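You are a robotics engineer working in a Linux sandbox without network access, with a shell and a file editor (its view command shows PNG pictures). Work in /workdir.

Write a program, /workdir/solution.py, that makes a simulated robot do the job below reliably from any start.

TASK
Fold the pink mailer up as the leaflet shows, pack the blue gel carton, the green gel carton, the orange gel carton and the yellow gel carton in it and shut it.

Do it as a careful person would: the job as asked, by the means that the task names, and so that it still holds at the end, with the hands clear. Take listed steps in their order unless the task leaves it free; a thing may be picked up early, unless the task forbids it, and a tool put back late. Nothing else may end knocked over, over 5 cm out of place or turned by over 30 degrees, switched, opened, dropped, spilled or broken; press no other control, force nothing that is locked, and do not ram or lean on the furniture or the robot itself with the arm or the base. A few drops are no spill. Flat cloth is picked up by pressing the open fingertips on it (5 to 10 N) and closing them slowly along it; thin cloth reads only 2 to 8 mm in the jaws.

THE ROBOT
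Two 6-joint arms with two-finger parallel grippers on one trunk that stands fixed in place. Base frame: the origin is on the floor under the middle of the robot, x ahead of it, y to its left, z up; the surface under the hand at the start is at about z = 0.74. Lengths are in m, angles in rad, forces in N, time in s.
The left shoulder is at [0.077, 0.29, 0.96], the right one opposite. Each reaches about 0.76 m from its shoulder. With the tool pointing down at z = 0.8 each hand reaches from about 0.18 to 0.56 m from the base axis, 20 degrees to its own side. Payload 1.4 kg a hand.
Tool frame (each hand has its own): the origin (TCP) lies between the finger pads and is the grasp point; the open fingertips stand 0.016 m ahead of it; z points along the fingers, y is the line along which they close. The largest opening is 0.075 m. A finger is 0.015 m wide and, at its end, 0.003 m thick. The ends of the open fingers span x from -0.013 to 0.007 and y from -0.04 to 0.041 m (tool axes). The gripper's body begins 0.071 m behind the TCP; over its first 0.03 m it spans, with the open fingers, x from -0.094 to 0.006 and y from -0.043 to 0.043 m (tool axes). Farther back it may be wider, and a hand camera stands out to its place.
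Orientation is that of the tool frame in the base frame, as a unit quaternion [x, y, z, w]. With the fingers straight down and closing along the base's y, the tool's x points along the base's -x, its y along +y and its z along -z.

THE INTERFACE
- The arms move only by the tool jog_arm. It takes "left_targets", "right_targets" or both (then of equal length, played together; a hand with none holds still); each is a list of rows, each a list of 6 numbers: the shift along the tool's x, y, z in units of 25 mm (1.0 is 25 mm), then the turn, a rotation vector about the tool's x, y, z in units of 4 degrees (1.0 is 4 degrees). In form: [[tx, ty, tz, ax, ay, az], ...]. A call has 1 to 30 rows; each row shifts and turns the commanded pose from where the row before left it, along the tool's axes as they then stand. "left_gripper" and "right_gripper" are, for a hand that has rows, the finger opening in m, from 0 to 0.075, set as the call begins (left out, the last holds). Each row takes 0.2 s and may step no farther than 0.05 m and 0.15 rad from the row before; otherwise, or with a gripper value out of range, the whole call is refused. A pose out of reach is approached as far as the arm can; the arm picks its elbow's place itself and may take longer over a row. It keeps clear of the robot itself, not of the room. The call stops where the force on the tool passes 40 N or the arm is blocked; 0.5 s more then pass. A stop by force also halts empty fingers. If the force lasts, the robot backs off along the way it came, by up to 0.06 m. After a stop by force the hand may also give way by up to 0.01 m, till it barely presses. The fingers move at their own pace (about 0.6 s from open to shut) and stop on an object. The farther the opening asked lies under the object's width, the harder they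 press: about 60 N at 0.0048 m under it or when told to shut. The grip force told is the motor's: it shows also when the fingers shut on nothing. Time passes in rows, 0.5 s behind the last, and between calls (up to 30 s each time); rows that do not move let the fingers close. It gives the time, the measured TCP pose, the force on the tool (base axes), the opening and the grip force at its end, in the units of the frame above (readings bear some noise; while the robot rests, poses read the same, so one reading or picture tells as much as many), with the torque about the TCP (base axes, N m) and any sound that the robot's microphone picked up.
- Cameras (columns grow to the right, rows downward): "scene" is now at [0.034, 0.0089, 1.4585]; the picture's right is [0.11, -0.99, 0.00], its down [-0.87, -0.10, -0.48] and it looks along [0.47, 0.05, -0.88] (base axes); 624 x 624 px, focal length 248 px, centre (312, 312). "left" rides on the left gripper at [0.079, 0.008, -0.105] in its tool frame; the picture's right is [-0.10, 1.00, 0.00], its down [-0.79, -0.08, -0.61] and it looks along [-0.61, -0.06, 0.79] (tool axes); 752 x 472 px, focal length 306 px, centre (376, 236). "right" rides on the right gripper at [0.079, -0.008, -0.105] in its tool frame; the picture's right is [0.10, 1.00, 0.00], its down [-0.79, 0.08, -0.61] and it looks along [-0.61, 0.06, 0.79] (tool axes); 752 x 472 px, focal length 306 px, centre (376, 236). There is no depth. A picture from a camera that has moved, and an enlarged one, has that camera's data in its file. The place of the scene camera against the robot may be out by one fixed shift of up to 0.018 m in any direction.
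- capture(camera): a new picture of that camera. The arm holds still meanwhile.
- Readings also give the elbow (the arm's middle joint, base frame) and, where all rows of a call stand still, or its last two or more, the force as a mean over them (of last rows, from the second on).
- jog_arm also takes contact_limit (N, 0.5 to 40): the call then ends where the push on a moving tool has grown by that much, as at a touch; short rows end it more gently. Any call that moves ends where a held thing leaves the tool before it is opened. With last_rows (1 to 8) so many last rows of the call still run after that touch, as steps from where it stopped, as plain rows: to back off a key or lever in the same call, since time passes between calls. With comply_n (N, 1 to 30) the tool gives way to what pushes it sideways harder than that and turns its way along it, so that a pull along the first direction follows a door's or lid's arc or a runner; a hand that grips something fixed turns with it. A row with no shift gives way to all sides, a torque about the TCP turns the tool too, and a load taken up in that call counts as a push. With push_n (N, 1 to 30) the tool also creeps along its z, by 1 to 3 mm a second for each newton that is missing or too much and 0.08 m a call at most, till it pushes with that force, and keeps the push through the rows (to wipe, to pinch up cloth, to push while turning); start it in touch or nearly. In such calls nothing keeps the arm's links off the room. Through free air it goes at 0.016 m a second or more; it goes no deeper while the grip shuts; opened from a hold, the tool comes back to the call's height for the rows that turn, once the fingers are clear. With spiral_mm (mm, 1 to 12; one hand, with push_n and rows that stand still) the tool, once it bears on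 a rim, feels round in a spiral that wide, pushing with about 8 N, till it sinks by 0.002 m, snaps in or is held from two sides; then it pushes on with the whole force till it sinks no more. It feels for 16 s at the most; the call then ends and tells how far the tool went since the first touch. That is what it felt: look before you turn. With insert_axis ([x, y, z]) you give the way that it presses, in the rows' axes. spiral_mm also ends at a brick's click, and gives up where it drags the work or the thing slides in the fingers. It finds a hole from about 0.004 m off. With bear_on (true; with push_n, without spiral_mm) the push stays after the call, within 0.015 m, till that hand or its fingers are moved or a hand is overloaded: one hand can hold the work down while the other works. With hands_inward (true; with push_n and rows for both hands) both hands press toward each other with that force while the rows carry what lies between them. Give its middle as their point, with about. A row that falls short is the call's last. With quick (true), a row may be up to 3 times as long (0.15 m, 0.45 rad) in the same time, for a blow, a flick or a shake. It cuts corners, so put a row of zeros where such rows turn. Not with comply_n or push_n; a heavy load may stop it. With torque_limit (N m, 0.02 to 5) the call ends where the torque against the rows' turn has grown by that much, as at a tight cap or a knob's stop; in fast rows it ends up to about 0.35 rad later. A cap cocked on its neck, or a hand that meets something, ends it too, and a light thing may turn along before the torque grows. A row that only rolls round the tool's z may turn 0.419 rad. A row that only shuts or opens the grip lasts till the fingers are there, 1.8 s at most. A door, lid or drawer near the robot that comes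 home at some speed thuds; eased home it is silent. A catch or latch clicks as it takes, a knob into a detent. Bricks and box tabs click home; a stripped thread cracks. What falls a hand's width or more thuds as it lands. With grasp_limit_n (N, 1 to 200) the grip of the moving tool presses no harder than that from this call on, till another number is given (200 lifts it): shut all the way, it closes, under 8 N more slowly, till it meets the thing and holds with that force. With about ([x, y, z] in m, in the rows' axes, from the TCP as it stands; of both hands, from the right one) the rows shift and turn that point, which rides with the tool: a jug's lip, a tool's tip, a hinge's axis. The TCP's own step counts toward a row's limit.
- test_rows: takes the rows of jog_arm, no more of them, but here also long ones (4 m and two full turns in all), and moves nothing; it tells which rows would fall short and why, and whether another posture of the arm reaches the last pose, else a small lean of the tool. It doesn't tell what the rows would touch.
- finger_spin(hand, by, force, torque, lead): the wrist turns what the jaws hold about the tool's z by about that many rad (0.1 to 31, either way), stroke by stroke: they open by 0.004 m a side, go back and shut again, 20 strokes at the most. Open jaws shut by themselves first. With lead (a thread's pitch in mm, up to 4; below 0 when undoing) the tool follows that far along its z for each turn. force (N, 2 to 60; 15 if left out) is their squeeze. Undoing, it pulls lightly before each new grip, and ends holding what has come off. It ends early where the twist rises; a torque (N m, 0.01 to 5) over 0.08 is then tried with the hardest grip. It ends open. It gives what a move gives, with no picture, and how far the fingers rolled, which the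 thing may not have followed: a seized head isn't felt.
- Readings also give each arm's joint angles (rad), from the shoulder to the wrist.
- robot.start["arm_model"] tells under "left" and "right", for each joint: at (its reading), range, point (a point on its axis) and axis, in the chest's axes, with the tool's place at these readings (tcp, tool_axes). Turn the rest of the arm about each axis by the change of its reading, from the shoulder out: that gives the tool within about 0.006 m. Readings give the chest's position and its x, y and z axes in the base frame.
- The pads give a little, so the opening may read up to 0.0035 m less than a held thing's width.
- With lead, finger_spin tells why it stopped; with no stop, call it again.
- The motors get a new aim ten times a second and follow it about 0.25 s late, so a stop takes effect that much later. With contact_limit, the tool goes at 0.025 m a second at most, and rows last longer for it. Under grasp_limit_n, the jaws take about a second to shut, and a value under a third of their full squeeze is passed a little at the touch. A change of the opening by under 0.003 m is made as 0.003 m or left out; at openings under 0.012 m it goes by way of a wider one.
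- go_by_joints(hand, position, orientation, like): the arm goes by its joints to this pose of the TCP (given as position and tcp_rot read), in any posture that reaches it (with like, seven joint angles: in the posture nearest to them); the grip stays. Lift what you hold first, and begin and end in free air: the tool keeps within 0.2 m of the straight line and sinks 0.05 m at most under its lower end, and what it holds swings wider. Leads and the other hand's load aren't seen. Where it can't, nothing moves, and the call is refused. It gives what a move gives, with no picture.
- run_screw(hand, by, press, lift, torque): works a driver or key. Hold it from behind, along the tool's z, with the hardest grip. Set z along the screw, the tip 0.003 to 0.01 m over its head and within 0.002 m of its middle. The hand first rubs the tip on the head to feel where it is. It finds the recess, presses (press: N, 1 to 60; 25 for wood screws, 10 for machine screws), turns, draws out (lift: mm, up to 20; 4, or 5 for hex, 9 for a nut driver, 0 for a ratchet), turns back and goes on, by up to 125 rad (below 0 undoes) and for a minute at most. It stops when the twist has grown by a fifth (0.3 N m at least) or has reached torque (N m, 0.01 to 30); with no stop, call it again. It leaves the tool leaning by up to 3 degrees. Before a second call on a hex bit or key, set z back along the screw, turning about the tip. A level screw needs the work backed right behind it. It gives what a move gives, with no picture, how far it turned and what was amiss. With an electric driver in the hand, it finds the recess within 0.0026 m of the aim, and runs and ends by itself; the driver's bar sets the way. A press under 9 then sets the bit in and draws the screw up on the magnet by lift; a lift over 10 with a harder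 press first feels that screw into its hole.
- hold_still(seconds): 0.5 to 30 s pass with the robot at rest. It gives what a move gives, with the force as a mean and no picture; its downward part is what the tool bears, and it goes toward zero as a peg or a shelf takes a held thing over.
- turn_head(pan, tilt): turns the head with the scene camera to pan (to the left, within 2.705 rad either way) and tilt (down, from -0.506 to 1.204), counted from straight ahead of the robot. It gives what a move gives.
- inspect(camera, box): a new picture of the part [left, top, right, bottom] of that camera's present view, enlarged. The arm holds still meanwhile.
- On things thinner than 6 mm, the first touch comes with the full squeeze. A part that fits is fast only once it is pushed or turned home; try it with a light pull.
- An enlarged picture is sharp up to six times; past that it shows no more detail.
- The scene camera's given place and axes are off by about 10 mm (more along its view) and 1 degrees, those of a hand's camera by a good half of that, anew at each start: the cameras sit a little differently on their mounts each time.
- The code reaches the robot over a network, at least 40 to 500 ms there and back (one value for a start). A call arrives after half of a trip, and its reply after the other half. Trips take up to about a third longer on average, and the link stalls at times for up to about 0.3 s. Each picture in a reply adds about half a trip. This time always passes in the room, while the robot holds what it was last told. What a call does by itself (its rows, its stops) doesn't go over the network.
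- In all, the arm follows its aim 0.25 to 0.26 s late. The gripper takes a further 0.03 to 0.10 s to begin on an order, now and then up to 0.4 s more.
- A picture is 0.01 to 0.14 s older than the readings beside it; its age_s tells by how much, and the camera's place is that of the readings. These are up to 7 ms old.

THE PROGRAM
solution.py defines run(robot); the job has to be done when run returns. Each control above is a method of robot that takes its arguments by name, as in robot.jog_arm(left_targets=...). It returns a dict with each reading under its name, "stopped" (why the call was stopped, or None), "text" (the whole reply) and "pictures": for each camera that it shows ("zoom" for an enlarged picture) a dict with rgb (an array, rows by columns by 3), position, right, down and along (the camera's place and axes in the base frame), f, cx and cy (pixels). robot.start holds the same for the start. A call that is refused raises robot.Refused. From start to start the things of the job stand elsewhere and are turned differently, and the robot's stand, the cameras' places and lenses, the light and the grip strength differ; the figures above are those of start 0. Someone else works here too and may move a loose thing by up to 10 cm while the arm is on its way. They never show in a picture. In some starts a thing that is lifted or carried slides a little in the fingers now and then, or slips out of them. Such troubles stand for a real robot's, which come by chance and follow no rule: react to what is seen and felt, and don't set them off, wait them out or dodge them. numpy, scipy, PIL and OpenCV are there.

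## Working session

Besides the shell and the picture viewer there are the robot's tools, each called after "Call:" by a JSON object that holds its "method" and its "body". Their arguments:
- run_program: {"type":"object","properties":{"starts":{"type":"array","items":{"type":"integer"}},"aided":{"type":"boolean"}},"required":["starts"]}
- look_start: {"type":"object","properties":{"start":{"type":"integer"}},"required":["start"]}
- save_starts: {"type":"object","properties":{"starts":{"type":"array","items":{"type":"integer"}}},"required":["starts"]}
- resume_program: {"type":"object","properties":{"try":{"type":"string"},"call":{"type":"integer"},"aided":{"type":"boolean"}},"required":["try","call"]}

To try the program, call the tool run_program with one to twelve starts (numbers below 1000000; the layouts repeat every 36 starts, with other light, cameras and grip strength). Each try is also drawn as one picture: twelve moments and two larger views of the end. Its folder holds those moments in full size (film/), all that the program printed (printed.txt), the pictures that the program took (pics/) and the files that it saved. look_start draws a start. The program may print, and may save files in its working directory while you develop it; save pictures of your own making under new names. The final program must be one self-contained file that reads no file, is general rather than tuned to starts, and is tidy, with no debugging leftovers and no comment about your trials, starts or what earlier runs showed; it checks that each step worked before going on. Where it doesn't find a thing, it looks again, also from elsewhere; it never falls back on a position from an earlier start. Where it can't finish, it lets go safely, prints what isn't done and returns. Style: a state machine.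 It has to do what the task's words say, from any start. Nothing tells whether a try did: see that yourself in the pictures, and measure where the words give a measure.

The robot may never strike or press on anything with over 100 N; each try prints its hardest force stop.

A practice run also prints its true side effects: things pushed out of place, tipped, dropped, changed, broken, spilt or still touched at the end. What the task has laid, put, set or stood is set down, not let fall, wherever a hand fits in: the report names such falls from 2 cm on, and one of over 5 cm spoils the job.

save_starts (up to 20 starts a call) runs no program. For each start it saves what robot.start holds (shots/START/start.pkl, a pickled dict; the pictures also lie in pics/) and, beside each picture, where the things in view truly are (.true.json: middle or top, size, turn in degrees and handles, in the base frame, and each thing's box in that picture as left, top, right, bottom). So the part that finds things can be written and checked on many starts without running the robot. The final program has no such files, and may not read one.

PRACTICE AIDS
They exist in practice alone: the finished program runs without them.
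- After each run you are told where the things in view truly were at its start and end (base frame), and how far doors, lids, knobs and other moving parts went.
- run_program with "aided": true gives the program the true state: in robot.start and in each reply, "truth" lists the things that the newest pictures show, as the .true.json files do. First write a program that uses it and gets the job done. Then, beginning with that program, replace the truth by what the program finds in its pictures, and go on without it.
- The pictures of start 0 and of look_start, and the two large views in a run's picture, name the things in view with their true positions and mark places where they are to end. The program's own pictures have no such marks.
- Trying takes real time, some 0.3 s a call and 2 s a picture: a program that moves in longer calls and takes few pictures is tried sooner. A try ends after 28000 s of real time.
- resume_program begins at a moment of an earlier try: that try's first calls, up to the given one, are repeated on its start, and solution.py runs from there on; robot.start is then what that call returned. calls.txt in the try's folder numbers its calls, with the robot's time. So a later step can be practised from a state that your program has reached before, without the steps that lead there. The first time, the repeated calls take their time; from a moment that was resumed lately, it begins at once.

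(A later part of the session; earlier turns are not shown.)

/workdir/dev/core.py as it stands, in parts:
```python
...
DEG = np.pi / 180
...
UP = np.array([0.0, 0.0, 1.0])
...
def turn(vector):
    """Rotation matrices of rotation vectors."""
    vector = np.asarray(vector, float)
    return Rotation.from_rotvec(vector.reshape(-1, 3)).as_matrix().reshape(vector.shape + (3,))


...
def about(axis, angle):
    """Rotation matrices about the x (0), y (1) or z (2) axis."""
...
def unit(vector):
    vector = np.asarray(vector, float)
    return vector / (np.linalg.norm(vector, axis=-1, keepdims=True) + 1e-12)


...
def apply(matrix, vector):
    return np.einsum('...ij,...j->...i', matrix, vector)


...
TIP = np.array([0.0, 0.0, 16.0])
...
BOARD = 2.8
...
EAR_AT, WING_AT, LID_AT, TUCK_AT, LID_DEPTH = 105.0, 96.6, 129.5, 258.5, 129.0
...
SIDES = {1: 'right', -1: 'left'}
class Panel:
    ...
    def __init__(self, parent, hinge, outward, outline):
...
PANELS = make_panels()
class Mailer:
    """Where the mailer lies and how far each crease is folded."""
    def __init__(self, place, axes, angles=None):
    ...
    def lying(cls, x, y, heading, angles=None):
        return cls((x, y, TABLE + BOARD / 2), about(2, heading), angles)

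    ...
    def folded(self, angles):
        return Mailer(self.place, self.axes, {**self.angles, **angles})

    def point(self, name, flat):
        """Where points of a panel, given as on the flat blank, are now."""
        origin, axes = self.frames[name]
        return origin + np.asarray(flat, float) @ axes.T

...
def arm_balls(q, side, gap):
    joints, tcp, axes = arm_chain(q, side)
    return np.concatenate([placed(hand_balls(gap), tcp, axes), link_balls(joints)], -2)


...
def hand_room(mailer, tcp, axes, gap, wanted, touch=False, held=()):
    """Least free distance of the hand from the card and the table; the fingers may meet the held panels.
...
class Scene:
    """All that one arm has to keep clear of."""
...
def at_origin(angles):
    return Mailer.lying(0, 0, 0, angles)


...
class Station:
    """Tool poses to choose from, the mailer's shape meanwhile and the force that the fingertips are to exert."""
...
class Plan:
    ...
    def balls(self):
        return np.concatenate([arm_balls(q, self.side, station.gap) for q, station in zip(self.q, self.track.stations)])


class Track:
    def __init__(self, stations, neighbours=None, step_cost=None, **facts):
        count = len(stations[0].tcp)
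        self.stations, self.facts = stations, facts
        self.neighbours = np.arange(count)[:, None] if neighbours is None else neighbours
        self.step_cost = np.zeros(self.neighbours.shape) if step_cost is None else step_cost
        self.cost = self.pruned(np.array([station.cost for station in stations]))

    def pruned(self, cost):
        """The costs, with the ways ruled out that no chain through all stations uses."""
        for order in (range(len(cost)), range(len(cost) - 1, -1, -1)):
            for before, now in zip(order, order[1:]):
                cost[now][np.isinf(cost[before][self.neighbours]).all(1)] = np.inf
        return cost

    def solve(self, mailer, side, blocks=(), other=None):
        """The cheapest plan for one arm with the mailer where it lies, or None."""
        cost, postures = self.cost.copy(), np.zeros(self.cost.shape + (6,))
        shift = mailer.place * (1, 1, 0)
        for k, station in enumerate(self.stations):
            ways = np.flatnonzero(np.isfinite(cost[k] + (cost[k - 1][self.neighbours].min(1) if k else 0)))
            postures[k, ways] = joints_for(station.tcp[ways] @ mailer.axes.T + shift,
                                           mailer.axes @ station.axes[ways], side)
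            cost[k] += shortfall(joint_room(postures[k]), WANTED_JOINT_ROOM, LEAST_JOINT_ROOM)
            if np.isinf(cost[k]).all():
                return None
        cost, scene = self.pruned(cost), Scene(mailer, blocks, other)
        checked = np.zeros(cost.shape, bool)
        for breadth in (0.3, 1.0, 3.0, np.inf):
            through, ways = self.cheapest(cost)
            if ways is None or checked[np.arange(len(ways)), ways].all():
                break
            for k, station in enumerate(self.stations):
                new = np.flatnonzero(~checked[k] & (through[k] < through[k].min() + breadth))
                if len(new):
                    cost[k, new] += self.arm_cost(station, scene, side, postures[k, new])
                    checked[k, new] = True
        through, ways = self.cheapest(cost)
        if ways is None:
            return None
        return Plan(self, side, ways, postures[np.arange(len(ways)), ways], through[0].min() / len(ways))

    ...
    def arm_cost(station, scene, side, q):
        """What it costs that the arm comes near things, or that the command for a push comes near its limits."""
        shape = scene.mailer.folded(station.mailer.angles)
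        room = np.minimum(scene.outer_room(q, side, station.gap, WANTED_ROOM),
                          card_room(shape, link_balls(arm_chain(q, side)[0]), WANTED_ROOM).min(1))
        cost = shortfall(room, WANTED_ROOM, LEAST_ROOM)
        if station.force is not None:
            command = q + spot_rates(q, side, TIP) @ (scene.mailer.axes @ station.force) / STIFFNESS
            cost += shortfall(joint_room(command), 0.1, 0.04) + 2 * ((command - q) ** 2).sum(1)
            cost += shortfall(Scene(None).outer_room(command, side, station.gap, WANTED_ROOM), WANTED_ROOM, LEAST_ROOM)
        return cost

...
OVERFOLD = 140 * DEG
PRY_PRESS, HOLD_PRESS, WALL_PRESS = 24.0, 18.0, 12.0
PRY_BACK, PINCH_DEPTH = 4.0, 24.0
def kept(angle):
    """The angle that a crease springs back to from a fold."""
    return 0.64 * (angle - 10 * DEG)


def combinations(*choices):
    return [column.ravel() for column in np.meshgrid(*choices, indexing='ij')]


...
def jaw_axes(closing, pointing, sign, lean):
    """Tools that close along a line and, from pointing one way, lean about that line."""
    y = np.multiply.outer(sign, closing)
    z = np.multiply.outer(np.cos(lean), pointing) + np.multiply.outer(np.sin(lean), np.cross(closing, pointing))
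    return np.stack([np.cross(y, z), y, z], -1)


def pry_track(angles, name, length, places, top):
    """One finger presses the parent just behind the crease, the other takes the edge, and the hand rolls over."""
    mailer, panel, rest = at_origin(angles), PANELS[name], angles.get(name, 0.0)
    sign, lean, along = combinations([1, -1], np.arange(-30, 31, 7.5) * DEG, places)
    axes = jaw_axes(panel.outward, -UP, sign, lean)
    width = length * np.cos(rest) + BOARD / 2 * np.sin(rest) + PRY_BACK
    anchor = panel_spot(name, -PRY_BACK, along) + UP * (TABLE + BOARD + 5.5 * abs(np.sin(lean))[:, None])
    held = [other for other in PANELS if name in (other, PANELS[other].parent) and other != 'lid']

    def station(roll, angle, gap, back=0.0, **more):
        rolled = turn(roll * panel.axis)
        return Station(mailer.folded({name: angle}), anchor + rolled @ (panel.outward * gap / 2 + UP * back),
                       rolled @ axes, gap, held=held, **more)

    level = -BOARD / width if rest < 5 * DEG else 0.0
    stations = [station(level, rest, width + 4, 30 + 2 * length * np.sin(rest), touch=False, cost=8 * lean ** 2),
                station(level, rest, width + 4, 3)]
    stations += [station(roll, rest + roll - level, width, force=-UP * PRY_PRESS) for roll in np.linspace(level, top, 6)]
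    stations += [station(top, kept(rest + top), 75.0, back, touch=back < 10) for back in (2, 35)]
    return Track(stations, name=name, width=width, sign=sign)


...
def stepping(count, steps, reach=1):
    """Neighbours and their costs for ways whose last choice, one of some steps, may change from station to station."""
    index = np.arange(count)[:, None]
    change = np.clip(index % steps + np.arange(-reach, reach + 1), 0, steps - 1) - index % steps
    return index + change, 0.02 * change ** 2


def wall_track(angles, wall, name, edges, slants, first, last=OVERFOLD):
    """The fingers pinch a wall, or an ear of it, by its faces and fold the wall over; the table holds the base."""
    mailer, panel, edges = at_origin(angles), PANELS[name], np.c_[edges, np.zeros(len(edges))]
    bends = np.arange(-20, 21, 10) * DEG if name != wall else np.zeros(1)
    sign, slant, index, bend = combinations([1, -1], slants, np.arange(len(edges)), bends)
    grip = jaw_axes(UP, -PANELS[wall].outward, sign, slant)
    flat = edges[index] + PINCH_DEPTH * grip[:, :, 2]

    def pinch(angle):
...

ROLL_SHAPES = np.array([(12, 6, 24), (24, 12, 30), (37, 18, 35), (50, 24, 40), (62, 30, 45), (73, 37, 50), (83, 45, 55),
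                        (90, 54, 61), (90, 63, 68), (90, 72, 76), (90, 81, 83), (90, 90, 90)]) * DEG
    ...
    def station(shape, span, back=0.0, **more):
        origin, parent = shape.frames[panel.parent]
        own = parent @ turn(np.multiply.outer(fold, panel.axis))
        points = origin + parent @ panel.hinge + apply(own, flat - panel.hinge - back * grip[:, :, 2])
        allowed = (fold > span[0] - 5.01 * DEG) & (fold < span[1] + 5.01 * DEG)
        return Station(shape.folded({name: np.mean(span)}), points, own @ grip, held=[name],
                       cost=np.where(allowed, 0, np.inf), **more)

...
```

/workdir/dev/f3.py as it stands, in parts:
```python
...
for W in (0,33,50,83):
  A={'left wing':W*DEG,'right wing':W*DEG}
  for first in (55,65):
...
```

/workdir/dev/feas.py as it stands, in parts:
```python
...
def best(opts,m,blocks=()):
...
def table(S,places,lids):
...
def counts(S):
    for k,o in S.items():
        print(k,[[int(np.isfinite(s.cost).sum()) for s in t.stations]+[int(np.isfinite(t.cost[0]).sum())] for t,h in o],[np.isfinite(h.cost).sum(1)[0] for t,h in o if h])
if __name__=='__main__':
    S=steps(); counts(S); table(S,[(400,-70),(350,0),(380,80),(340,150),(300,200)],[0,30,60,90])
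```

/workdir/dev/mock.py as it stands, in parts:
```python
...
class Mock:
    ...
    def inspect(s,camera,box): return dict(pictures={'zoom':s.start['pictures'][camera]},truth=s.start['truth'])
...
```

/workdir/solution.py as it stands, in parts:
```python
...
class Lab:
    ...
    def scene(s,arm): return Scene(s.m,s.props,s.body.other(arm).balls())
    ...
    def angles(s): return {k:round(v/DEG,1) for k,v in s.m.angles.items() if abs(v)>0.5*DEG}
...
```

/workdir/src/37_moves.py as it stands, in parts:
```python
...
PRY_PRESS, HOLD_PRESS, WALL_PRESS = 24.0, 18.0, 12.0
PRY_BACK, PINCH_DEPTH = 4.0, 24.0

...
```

```bash
cd /workdir
python3 - <<'E'
s=open('src/20_card.py').read()
s=s.replace('''    def point(self, name, flat):''','''    def tipped(self, angle):
        """The mailer with its back raised, turned about the front crease."""
        axes = self.axes @ about(0, angle)
        return Mailer(self.place + (self.axes - axes) @ PANELS['front'].hinge, axes, self.angles)

    def carrying(self, shape):
        """A shape that was made at the origin, taken to where this mailer lies."""
        return Mailer(self.place * (1, 1, 0) + self.axes @ shape.place, self.axes @ shape.axes, shape.angles)

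    def point(self, name, flat):''')
open('src/20_card.py','w').write(s)

s=open('src/35_tracks.py').read()
s=s.replace("shape = scene.mailer.folded(station.mailer.angles)","shape = scene.mailer.carrying(station.mailer)")
s=s.replace('''        return np.concatenate([arm_balls(q, self.side, station.gap) for q, station in zip(self.q, self.track.stations)])''',
'''        """The room that the arm takes while the other arm is near."""
        stations = self.track.stations[:self.track.shared]
        return np.concatenate([arm_balls(q, self.side, station.gap) for q, station in zip(self.q, stations)])''')
s=s.replace('''    def __init__(self, stations, neighbours=None, step_cost=None, **facts):
        count = len(stations[0].tcp)
''','''    def __init__(self, stations, neighbours=None, step_cost=None, shared=None, **facts):
        count = len(stations[0].tcp)
        self.shared = shared or len(stations)
''')
s=s.replace("        cost, scene = self.pruned(cost), Scene(mailer, blocks, other)\n        checked = np.zeros(cost.shape, bool)","        cost, checked = self.pruned(cost), np.zeros(cost.shape, bool)")
s=s.replace("                    cost[k, new] += self.arm_cost(station, scene, side, postures[k, new])","                    scene = Scene(mailer, blocks, other if k < self.shared else None)\n                    cost[k, new] += self.arm_cost(station, scene, side, postures[k, new])")
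open('src/35_tracks.py','w').write(s)

s=open('src/37_moves.py').read()
a=s.index('def wall_track('); b=s.index('ROLL_SHAPES')
new='''def pinch_ways(name, edges, pointing, slants, bends=(0.0,)):
    """Ways to pinch a panel by its faces, and a function that gives the fingertips and tools for a mailer's shape.

    The fingers come in over one of some edge points. Each way may bend the panel's own crease by some angle more.
    """
    panel, edges = PANELS[name], np.c_[edges, np.zeros(len(edges))]
    sign, slant, index, bend = combinations([1, -1], slants, np.arange(len(edges)), bends)
    grip = jaw_axes(UP, pointing, sign, slant)

    def pinch(shape, depth=PINCH_DEPTH):
        origin, axes = shape.frames[name]
        bent = axes @ turn(np.multiply.outer(bend, panel.axis))
        return origin + axes @ panel.hinge + apply(bent, edges[index] + depth * grip[:, :, 2] - panel.hinge), bent @ grip

    return pinch, sign, bend


def overfold_shapes(mailer, wall, first):
    return [mailer.folded({wall: angle})
            for angle in np.r_[np.linspace(first, OVERFOLD, 7), 115 * DEG, 98 * DEG, kept(OVERFOLD)]]


def front_track(angles, first):
    """The fingers come down over the edge of the front wall, pinch it and fold it over; the table holds the base."""
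    mailer, edges = at_origin(angles), [(u, -LID_AT) for u in (-80, -45, 45, 80)]
    pinch, sign, _ = pinch_ways('front', edges, (0, 1, 0), np.arange(-60, 61, 10) * DEG)
    shapes, rest = overfold_shapes(mailer, 'front', first), pinch(mailer, 0.0)[0]
    axes = pinch(shapes[0])[1]
    tips, away = rest + PINCH_DEPTH * axes[:, :, 2] + 16 * sign[:, None] * axes[:, :, 1], -unit(axes[:, :, 2] * (1, 1, 0))
    stations = [Station(mailer, tips + 50 * away + 15 * UP, axes, 48.0, touch=False),
                Station(mailer, tips + 20 * away, axes, 48.0), Station(mailer, tips, axes, 48.0)]
    stations += [Station(shape, *pinch(shape), BOARD, held=['front'], force=-UP * WALL_PRESS) for shape in shapes]
    stations += [Station(shapes[-1], *pinch(shapes[-1]), 30.0, held=['front']),
                 Station(shapes[-1], *pinch(shapes[-1], -30.0), 30.0, touch=False)]
    return Track(stations, name='front')


def tip_track(angles, tilt):
    """The fingers pinch the standing front wall and pull it outward, so that the back of the blank rises."""
    mailer, edges = at_origin(angles), [(u, -LID_AT) for u in (-80, -45, 45, 80)]
    pinch = pinch_ways('front', edges, (0, 1, 0), np.arange(-60, 61, 10) * DEG)[0]
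    stations = [Station(mailer, *pinch(mailer, -30.0), 30.0, touch=False), Station(mailer, *pinch(mailer), 30.0)]
    for share in (0.0, 0.5, 1.0):
        shape = mailer.folded({'front': angles['front'] - share * SAG, 'back': angles['back'] - share * SAG})
        shape = shape.tipped(share * tilt)
        stations.append(Station(shape, *pinch(shape), BOARD, held=['front']))
    stations.append(Station(shape, *pinch(shape, -30.0), 30.0, touch=False))
    return Track(stations)


def back_track(angles, side, tilt):
    """The fingers pinch an ear of the raised blank, set the base down and fold the back wall over."""
    mailer, ear, bends = at_origin(angles), f'{SIDES[side]} back ear', np.arange(-20, 21, 10) * DEG
    edges = [(side * u, v) for u, v in ((132, 126), (143, 125), (151, 120), (159, 116), (167, 111), (167, 100))]
    pinch, _, bend = pinch_ways(ear, edges, (0, -1, 0), -side * np.arange(40, 91, 5) * DEG, bends)
    raised, held = mailer.folded({'back': angles['back'] - SAG}).tipped(tilt), ['back', ear]
    level = np.where(abs(bend) < 11 * DEG, bend ** 2, np.inf)
    stations = [Station(raised, *pinch(raised, -30.0), 44.0, touch=False, cost=level),
                Station(raised, *pinch(raised), 44.0, cost=level), Station(raised, *pinch(raised), BOARD, held=held)]
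    shape = mailer.folded({'back': 28 * DEG}).tipped(tilt / 2)
    stations.append(Station(shape, *pinch(shape), BOARD, held=held))
    for shape in overfold_shapes(mailer, 'back', 60 * DEG):
        jammed = bend > max(85 * DEG - shape.angles['back'], 0) + DEG
        stations.append(Station(shape, *pinch(shape), BOARD, held=held, force=-UP * WALL_PRESS,
                                cost=np.where(jammed, np.inf, 0.2 * bend ** 2)))
    stations += [Station(shape, *pinch(shape), 30.0, held=held, cost=level),
                 Station(shape, *pinch(shape, -30.0), 30.0, touch=False)]
    return Track(stations, *stepping(len(bend), len(bends)), shared=3, name='back')


'''
s=s[:a]+new+s[b:]
s=s.replace("PRY_PRESS, HOLD_PRESS, WALL_PRESS = 24.0, 18.0, 12.0","SAG = 6 * DEG\nPRY_PRESS, HOLD_PRESS, WALL_PRESS = 22.0, 18.0, 12.0")
s=s.replace("stations += [station(top, kept(rest + top), 75.0, back, touch=back < 10) for back in (2, 35)]","stations += [station(top, kept(rest + top), width + 4, back, touch=back < 10) for back in (2, 35)]")
open('src/37_moves.py','w').write(s)
E
cat > build.py <<'E'
import sys,glob
read=lambda ps,keep: '\n\n'.join(''.join(l for l in open(p) if keep or not l.rstrip().endswith('#DBG')).rstrip()+'\n' for p in ps)
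core=sorted(glob.glob('/workdir/src/[0-9]*.py')); final=sys.argv[1:]==['final']
parts=core if final else core+sys.argv[1:]
open('/workdir/solution.py','w').write(read(parts,not final))
open('/workdir/dev/core.py','w').write(read(core,True))
compile(open('/workdir/solution.py').read(),'solution.py','exec')
E
python3 build.py && cd dev && cat > f2.py <<'E'
from feas import *
A={**dict.fromkeys(PANELS,0.0)}
S={}
S['pry']=[(pry_track(A,'front',63,[-90.,-60,-30,30,60,90],48*DEG),None)]
S['front']=[(front_track({**A,'front':25*DEG},f*DEG),None) for f in(55,70)]
A['front']=83*DEG
for t in(20,30,40):
    tp=tip_track(A,t*DEG)
    S[f'tip{t}']=[(tp,None)]
    S[f'b{t}']=[(back_track(A,sd,t*DEG),None) for sd in SIDES]
    S[f'both{t}']=[(x,tp) for x,_ in S[f'b{t}']]
counts({k:v for k,v in S.items() if '30' in k})
table(S,[(400,-70),(350,0),(380,80),(340,150),(300,200)],[0,20,40,60])
E
python3 f2.py
```

```text
tip30 [[96, 68, 52, 52, 52, 96, 52]] []
b30 [[342, 187, 229, 171, 80, 55, 54, 66, 75, 78, 85, 75, 68, 48, 68, 372, 44], [342, 187, 229, 171, 80, 55, 54, 66, 75, 78, 85, 75, 68, 48, 68, 372, 44]] []
both30 [[342, 187, 229, 171, 80, 55, 54, 66, 75, 78, 85, 75, 68, 48, 68, 372, 44], [342, 187, 229, 171, 80, 55, 54, 66, 75, 78, 85, 75, 68, 48, 68, 372, 44]] [np.int64(52), np.int64(52)]
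                       pry       F   tip20     b20  both20   tip30     b30  both30   tip40     b40  both40
 400  -70 lid   0     -      0.05L   0.00R    -       -       -       -       -       -       -       -    0.2s
 400  -70 lid  20    0.19L    -      0.00R    -       -      0.04L    -       -       -       -       -    0.2s
 400  -70 lid  40    0.19L   0.03L   0.00R    -       -      0.01R    -       -      0.11R    -       -    0.2s
 400  -70 lid  60    0.20L    -      0.00R    -       -      0.00R    -       -      0.00R    -       -    0.2s
 350    0 lid   0     -       -       -       -       -       -       -       -       -       -       -    0.3s
 350    0 lid  20    0.19L    -      0.04R    -       -       -      0.37L    -       -      0.21L    -    0.4s
 350    0 lid  40    0.19L    -      0.00R    -       -      0.13R    -       -       -       -       -    0.3s
 350    0 lid  60    0.20L   0.08L   0.00R    -       -      0.00R    -       -      0.04R    -       -    0.2s
 380   80 lid   0    0.36L   0.05R    -       -       -       -       -       -       -       -       -    0.3s
 380   80 lid  20    0.19L   0.03L   0.00R    -       -      0.01R    -       -       -      0.40L    -    0.3s
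 380   80 lid  40    0.19L   0.03L   0.00R    -       -      0.00R    -       -      0.01R    -       -    0.2s
 380   80 lid  60    0.19L   0.03L   0.00R    -       -      0.00R    -       -      0.00R    -       -    0.2s
 340  150 lid   0     -       -       -       -       -       -       -       -       -       -       -    0.3s
 340  150 lid  20    0.19L    -      0.00R    -       -       -       -       -       -       -       -    0.3s
 340  150 lid  40    0.18L    -      0.00R    -       -      0.00R    -       -      0.00R    -       -    0.5s
 340  150 lid  60    0.18L   0.07L   0.00R    -       -      0.00R    -       -      0.00R    -       -    0.3s
 300  200 lid   0     -       -       -       -       -       -       -       -       -       -       -    0.4s
 300  200 lid  20     -       -       -       -       -       -       -       -       -       -       -    0.4s
 300  200 lid  40    0.34L    -      0.00R    -       -      0.00R    -       -      0.09R    -       -    0.4s
 300  200 lid  60    0.19L   0.56L   0.00R    -       -      0.00R    -       -      0.00R    -       -    0.5s
```

View /workdir/pics/top0.png

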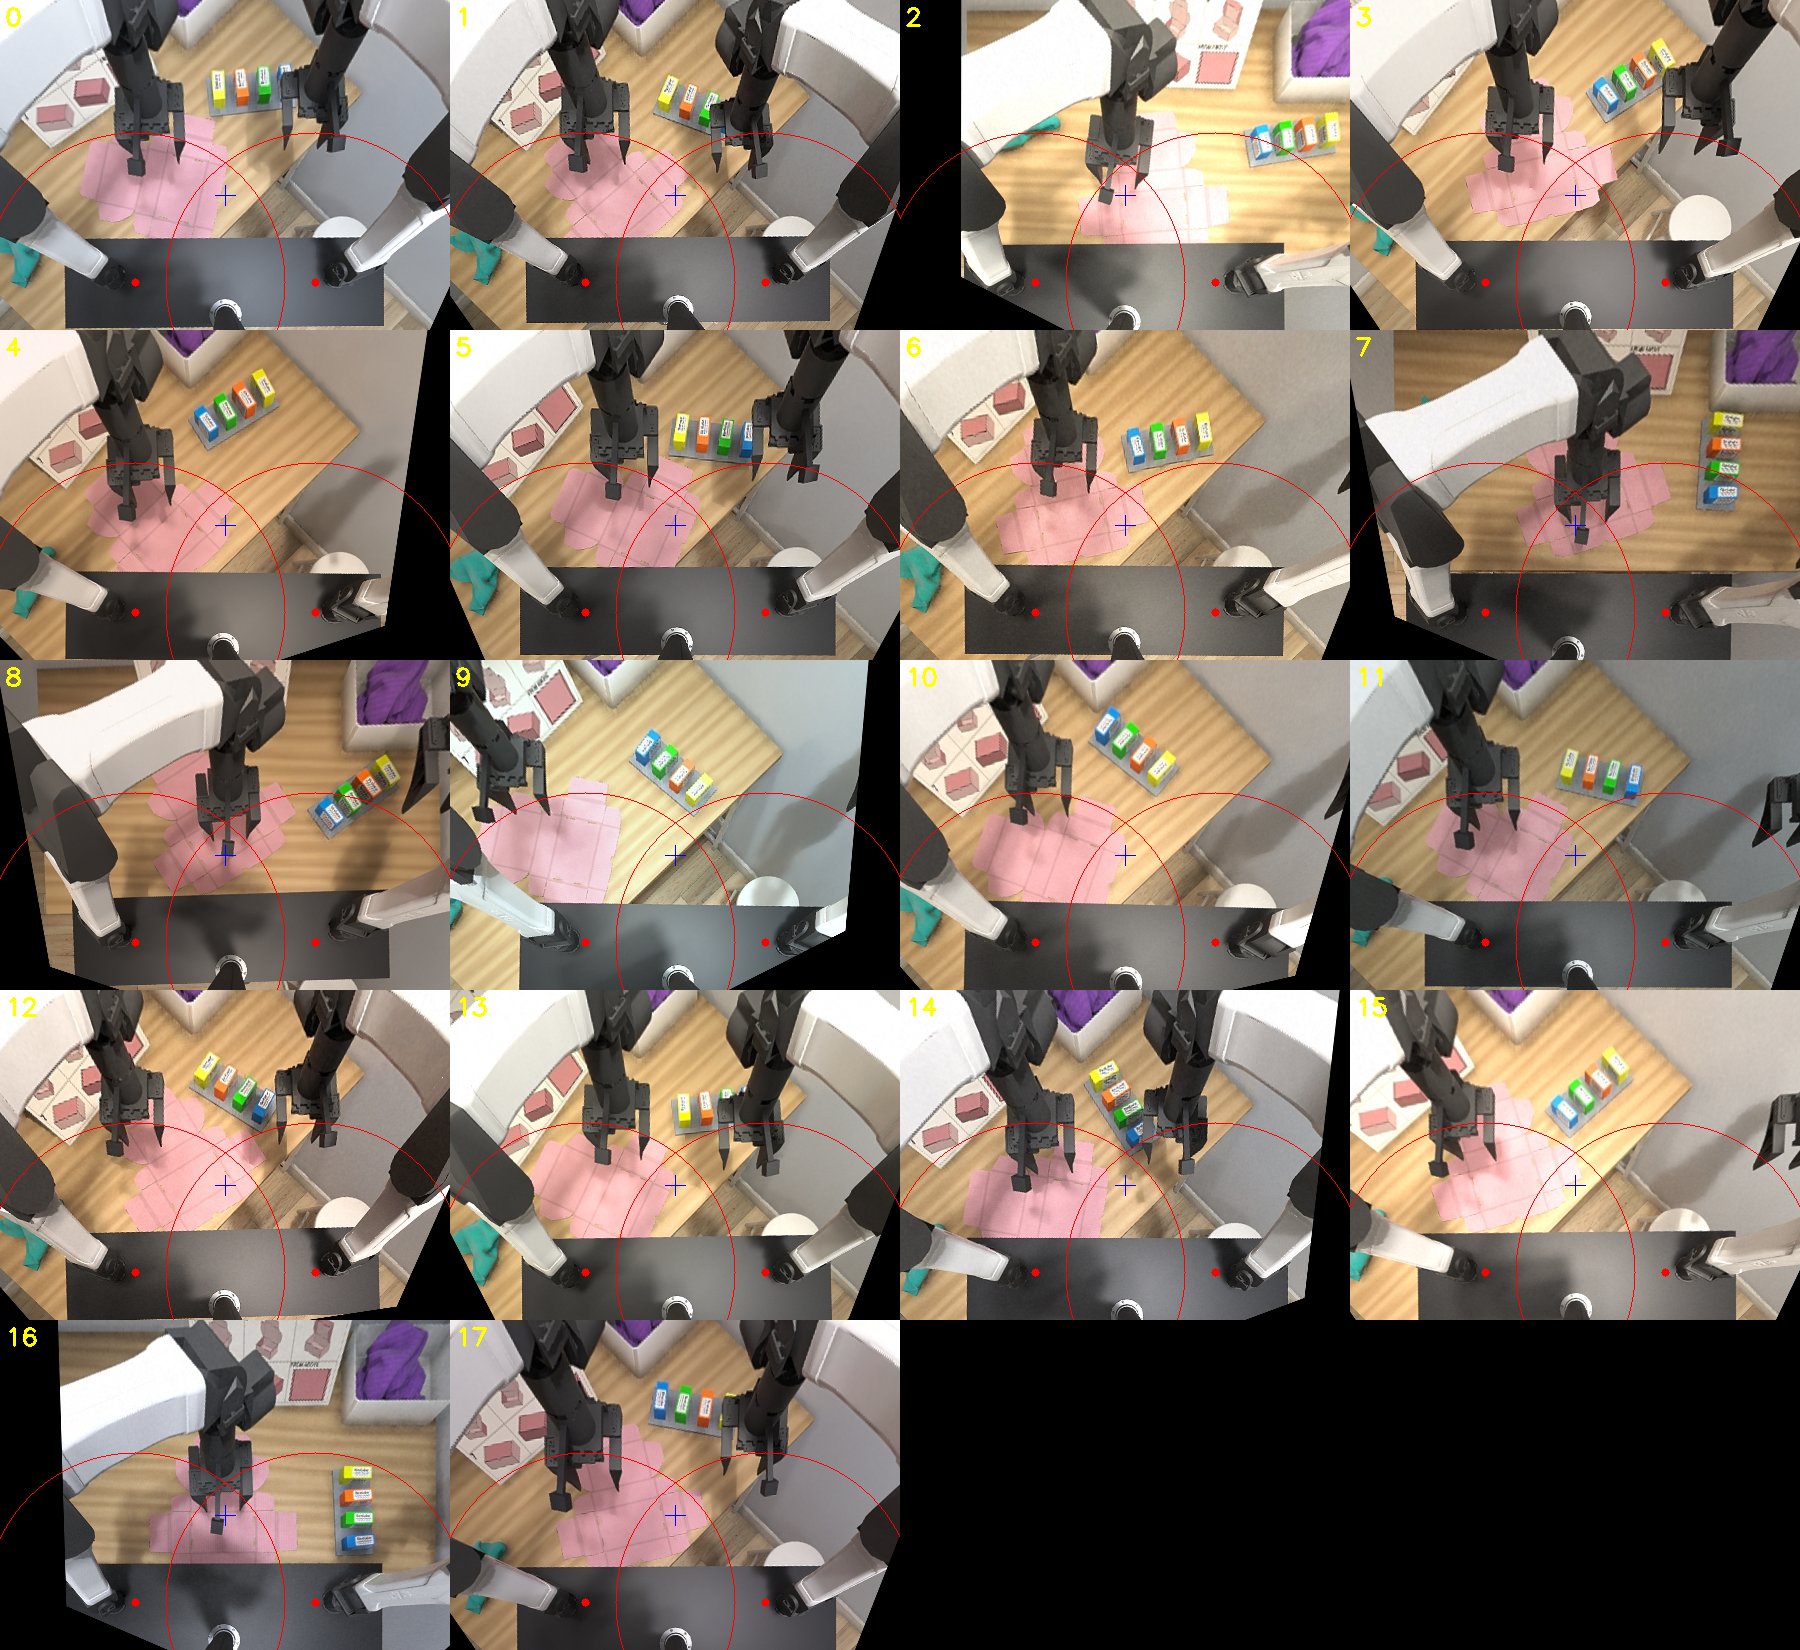

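```bash
cd /workdir/dev && cat > fm.py <<'E'
from feas import *
def fmap(opts,lids,xs=range(250,601,50),ys=range(350,-251,-50)):
    print('      '+'   '.join(f'lid {l:<4d}'.ljust(len(ys)) for l in lids))
    for x in xs[::-1]:
        row=[]
        for lid in lids:
            s=''
            for y in ys:
                b=best(opts,Mailer.lying(x,y,(lid-90)*DEG))
                s+='.' if b is None else ('LR' if b[0]<0.3 else 'lr')[b[1]<0]
            row.append(s)
        print(f'{x:4d}  '+'   '.join(row),flush=True)
if __name__=='__main__':
    A={**dict.fromkeys(PANELS,0.0),'front':83*DEG}
    fmap([(back_track(A,sd,t*DEG),None) for sd in SIDES for t in(30,40)],[-20,0,20,40,60,80,100])
    W={**A,'left wing':80*DEG,'right wing':80*DEG}
    import core,inspect
    src=inspect.getsource(back_track).replace('np.arange(40, 91, 5)','np.arange(20, 71, 5)'); exec(src,core.__dict__)
    fmap([(core.back_track(W,sd,t*DEG),None) for sd in SIDES for t in(30,40)],[-20,0,20,40,60,80,100])
E
time python3 fm.py
```

```text
      lid -20         lid 0           lid 20          lid 40          lid 60          lid 80          lid 100      
 600  .............   .............   .............   .............   .............   .............   .............
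 550  .............   .............   .............   .............   .............   .............   .............
 500  .............   .............   .............   .............   .L...........   ...........r.   .............
 450  .............   .............   .............   ...lLl.......   lL...........   .............   .............
 400  .......RR....   .............   ......LL.....   ...LLl.......   .............   .............   .............
 350  .......RRR...   .............   .....LLL.....   .............   .............   .............   .............
 300  .............   ......RlL....   .............   .............   .............   .............   .............
 250  .............   .............   .............   .............   .............   .............   .............
      lid -20         lid 0           lid 20          lid 40          lid 60          lid 80          lid 100      
 600  .............   .............   .............   ....LLLLLLLLL   LLLLLLLLLLLLL   LLLLLLLLLLLRR   LLLLLLLLRRRRR
 550  ...RRR.......   .............   .........LLL.   ...LLLLLLLLLL   LLLLLLLLLLLLL   LLLLLLLLLLLRR   LLLLLLLLRRRRR
 500  .RRRRRRR.....   .............   .......LLLLLL   ...LLLLLLLLLL   LLLLLLLLLLLLL   LLLLLLLLLLLLR   .............
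 450  RRRRRRRRR....   .............   ......LLLLLLL   ...LLLLLLLLLL   lL.LLLLLLLLLL   .............   .............
 400  RRRRRRRRR....   .............   ......LLLLLLL   ...LLlLLLLLLL   .............   .............   .............
 350  RRRRRRRRRR...   .RRRRR...LLLL   .....LLLLLLLL   .............   .............   .............   .............
 300  .............   RRRRRRRlLLLLL   .............   .............   .............   .............   .............
 250  .............   .............   .............   .............   .............   .............   .............
real	1m0.538s
user	1m1.312s
sys	0m0.214s
```

```bash
cd /workdir/dev && cat > f3.py <<'E'
from feas import *
m=at_origin({'back':90*DEG})
for depth in(16,20,24):
  print('depth',depth,' slants',list(range(10,61,5)))
  for e in((132,126),(143,125),(151,120),(159,116)):
    pinch,sign,bend=pinch_ways('left back ear',[(-e[0],e[1])],(0,-1,0),np.arange(10,61,5)*DEG)
    tips,axes=pinch(m,depth); r=hand_room(m,tips-axes@TIP,axes,BOARD,30,True,['back','left back ear'])
    print(e,r.reshape(2,-1).round().astype(int).tolist())
E
python3 f3.py; ls /workdir/runs/016*/pics | head -40 | tr '\n' ' '
```

```text
depth 16  slants [10, 15, 20, 25, 30, 35, 40, 45, 50, 55, 60]
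(132, 126) [[-24, -24, -24, -14, -4, 5, 9, 12, 13, 14, 12], [-32, -29, -25, -22, -20, -18, -17, -14, -11, -10, -1]]
(143, 125) [[-24, -24, -18, -6, 3, 8, 12, 14, 16, 16, 11], [-32, -27, -23, -19, -17, -17, -14, -11, -9, 0, 0]]
(151, 120) [[-24, -23, -12, -5, 1, 6, 9, 12, 14, 16, 7], [-32, -29, -25, -22, -17, -17, -16, -11, -1, 0, 3]]
(159, 116) [[-24, -21, -13, -6, 0, 4, 8, 11, 19, 13, 5], [-32, -30, -26, -17, -17, -17, -13, -3, 1, 5, 9]]
depth 20  slants [10, 15, 20, 25, 30, 35, 40, 45, 50, 55, 60]
(132, 126) [[-24, -24, -24, -17, -6, 1, 5, 8, 10, 11, 10], [-32, -32, -29, -26, -24, -22, -17, -17, -15, -13, -4]]
(143, 125) [[-24, -24, -20, -8, -1, 4, 8, 11, 13, 13, 9], [-32, -31, -27, -23, -21, -17, -17, -15, -12, -3, 0]]
(151, 120) [[-24, -24, -16, -9, -3, 2, 6, 9, 10, 13, 4], [-32, -32, -29, -25, -17, -17, -17, -14, -4, 0, 1]]
(159, 116) [[-24, -24, -17, -10, -4, 1, 4, 7, 16, 11, 3], [-32, -32, -28, -17, -17, -17, -16, -6, 0, 3, 7]]
depth 24  slants [10, 15, 20, 25, 30, 35, 40, 45, 50, 55, 60]
(132, 126) [[-24, -24, -24, -20, -8, -3, 1, 5, 6, 7, 8], [-32, -32, -32, -30, -28, -26, -17, -17, -17, -16, -7]]
(143, 125) [[-24, -24, -21, -11, -5, 0, 4, 7, 9, 10, 7], [-32, -32, -31, -27, -25, -17, -17, -17, -15, -6, 0]]
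(151, 120) [[-24, -24, -20, -13, -7, -2, 2, 5, 7, 10, 2], [-32, -32, -32, -27, -17, -17, -17, -17, -7, 0, 0]]
(159, 116) [[-24, -24, -21, -14, -8, -3, 1, 4, 13, 8, 0], [-32, -32, -29, -19, -17, -17, -17, -9, 0, 2, 6]]
000_left.json 000_left.png 000_right.json 000_right.png 000_scene.json 000_scene.png 004_scene.json 004_scene.png 005_zoom.json 005_zoom.png 006_zoom.json 006_zoom.png 007_zoom.json 007_zoom.png 008_zoom.json 008_zoom.png 009_zoom.json 009_zoom.png 015_left.json 015_left.png 016_zoom.json 016_zoom.png 023_left.json 023_left.png 024_zoom.json 024_zoom.png 030_left.json 030_left.png 032_zoom.json 032_zoom.png 038_left.json 038_left.png 039_zoom.json 039_zoom.png 045_left.json 045_left.png 047_zoom.json 047_zoom.png 053_left.json 053_left.png 
```

```bash
cd /workdir && python3 - <<'E'
s=open('src/37_moves.py').read()
s=s.replace("PRY_BACK, PINCH_DEPTH = 4.0, 24.0","PRY_BACK, PINCH_DEPTH = 4.0, 18.0")
s=s.replace("-side * np.arange(40, 91, 5) * DEG, bends)","-side * np.arange(30, 61, 3) * DEG, bends)")
s=s.replace("((132, 126), (143, 125), (151, 120), (159, 116), (167, 111), (167, 100))","((132, 126), (142, 125), (151, 120), (159, 116))")
open('src/37_moves.py','w').write(s)
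E
python3 build.py; cd dev; cat > f3.py <<'E'
from fm import *
A={**dict.fromkeys(PANELS,0.0),'front':83*DEG}
fmap([(back_track(A,sd,t*DEG),None) for sd in SIDES for t in(30,40)],[-20,0,20,40,60,80,100])
fmap([(back_track(A,sd,t*DEG),tip_track(A,t*DEG)) for sd in SIDES for t in(25,32,40)],[-20,0,20,40,60],xs=range(250,501,50))
E
time python3 f3.py
```

```text
      lid -20         lid 0           lid 20          lid 40          lid 60          lid 80          lid 100      
 600  .............   .............   .............   .....llllllll   .llllllllllll   lllllllllrrrr   llllllrllrrrr
 550  .............   .............   .............   ....lllllllll   .llllllllllll   lllllllllrrrr   .....rrrll...
 500  .rrrrrr......   .............   ........lllll   ....lllllllll   .LLllllllllll   l..........R.   .............
 450  rrrrrrrr.....   .............   .......llllll   ...LLLlllllll   lL...........   .............   .............
 400  rrrrrrrrR....   .............   ......Lllllll   ...LLl.......   .............   .............   .............
 350  rrrrrrRRRR...   .rrrr.....lll   .....LLLLllll   .............   .............   .............   .............
 300  .............   rrrrrrRLLllll   .............   .............   .............   .............   .............
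 250  .............   .......R.....   .............   .............   .............   .............   .............
      lid -20         lid 0           lid 20          lid 40          lid 60       
 500  .rrrrrr......   .............   ........lllll   ....lllllllll   ....lllllllll
 450  rrrrrrrr.....   .............   .......llllll   ...LLLlllllll   .............
 400  rrrrrrrrr....   .............   ......lllllll   ...LLl.......   .............
 350  .......rr....   .............   ......ll.....   .............   .............
 300  .............   .............   .............   .............   .............
 250  .............   .............   .............   .............   .............
real	1m11.192s
user	1m12.147s
sys	0m0.152s
```

```bash
cd /workdir && python3 - <<'E'
s=open('src/37_moves.py').read()
a=s.index("    axes = pinch(shapes[0])[1]\n"); b=s.index("    stations += [Station(shape, *pinch(shape), BOARD, held=['front'], force")
s=s[:a]+'''    axes = pinch(shapes[0])[1]
    tips = rest + PINCH_DEPTH * axes[:, :, 2] + 12 * sign[:, None] * axes[:, :, 1]
    stations = [Station(mailer, tips - 40 * axes[:, :, 2], axes, 42.0, touch=False), Station(mailer, tips, axes, 42.0)]
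'''+s[b:]
open('src/37_moves.py','w').write(s)
E
python3 build.py; cd dev; cat > f3.py <<'E'
from fm import *
A={**dict.fromkeys(PANELS,0.0)}
kw=dict(xs=range(250,501,50))
fmap([(pry_track(A,'front',63,[-90.,-60,-30,30,60,90],45*DEG),None)],[-20,0,20,40,60,80,100],**kw)
A['front']=25*DEG
T=[(front_track(A,f*DEG),None) for f in(55,70)]; counts({'f':T})
fmap(T,[-20,0,20,40,60,80,100],**kw)
E
time python3 f3.py
```

```text
      lid -20         lid 0           lid 20          lid 40          lid 60          lid 80          lid 100      
 500  .....rrrrr...   .............   .....lllll...   .lLLLLLLLLLl.   LLLLLLLLLLlRR   LLLLLLLLLRRRR   LLLLLLLRRRRRR
 450  l..rRRRRRRRrr   .............   ..llLLLLLLLl.   lLLLLLLLLLLLr   LLLLLLLLLLrRR   LLLLLLLLLRRRR   LLLLLLLRRRRRR
 400  LLlRRRRRRRRRR   l.llllllrrrrr   lLLLLLLLLLLLr   LLLLLLLLLLlrR   LLLLLLLLLLRRR   LLLLLLLLLRRRR   LLLLLLLRRRRRR
 350  LLLLlrRRRRRRR   LLLLL.....RRR   LLLLLLLLLlrRR   LLLLLLLLLLrRR   LLLLLLLLLRRRR   LLLLLLLLRRRRR   LLLLLLLLRRRRR
 300  llllLLll....r   .............   lll....rrRRrr   LLLLLLLL..rRR   LLLLLLLL.rRRR   LLLLLLLLRRRRR   LLLLLLLRRRRRR
 250  .............   .............   .............   LLLLLl...rrRR   LLLLLLL...rRR   LLLLLLLL.RRRR   LLLLLLLLRRRRR
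f [[92, 68, 62, 62, 62, 62, 62, 62, 62, 62, 62, 62, 76, 96, 60], [92, 70, 62, 62, 62, 62, 62, 62, 62, 62, 62, 62, 76, 96, 58]] []
      lid -20         lid 0           lid 20          lid 40          lid 60          lid 80          lid 100      
 500  ...RRRRRRRr..   .............   ....lLLLLLLL.   .LLLLLLLLLLLL   LLLLLLLLLLLRR   LLLLLLLLRRRRR   LLLLLLRRRRRRR
 450  .RRRRRRRRRRR.   .............   ...LLLLLLLLLL   LLLLLLLLLLLLR   LLLLLLLLLLRRR   LLLLLLLLRRRRR   LLLLLLRRRRRRR
 400  LLRRRRRRRRRRR   ...RRRRLLLLL.   .LLLLLLLLLLLL   LLLLLLLLLLLrR   LLLLLLLLL.RRR   LLLLLLLLRRRRR   LLLLLLRRRRRRR
 350  .............   .............   .............   LLLLLLLLL...R   LLLLLLLLLRRRR   LLLLLLLLRRRRR   LLLLLLRRRRRRR
 300  .............   .............   .............   .............   LLLLLl......R   LLLLLLLL.RRRR   LLLLLLLRRRRRR
 250  .............   .............   .............   .............   .............   LLLLLl....rRR   LLLLLL..RRRRR
real	0m43.043s
user	0m42.869s
sys	0m0.173s
```

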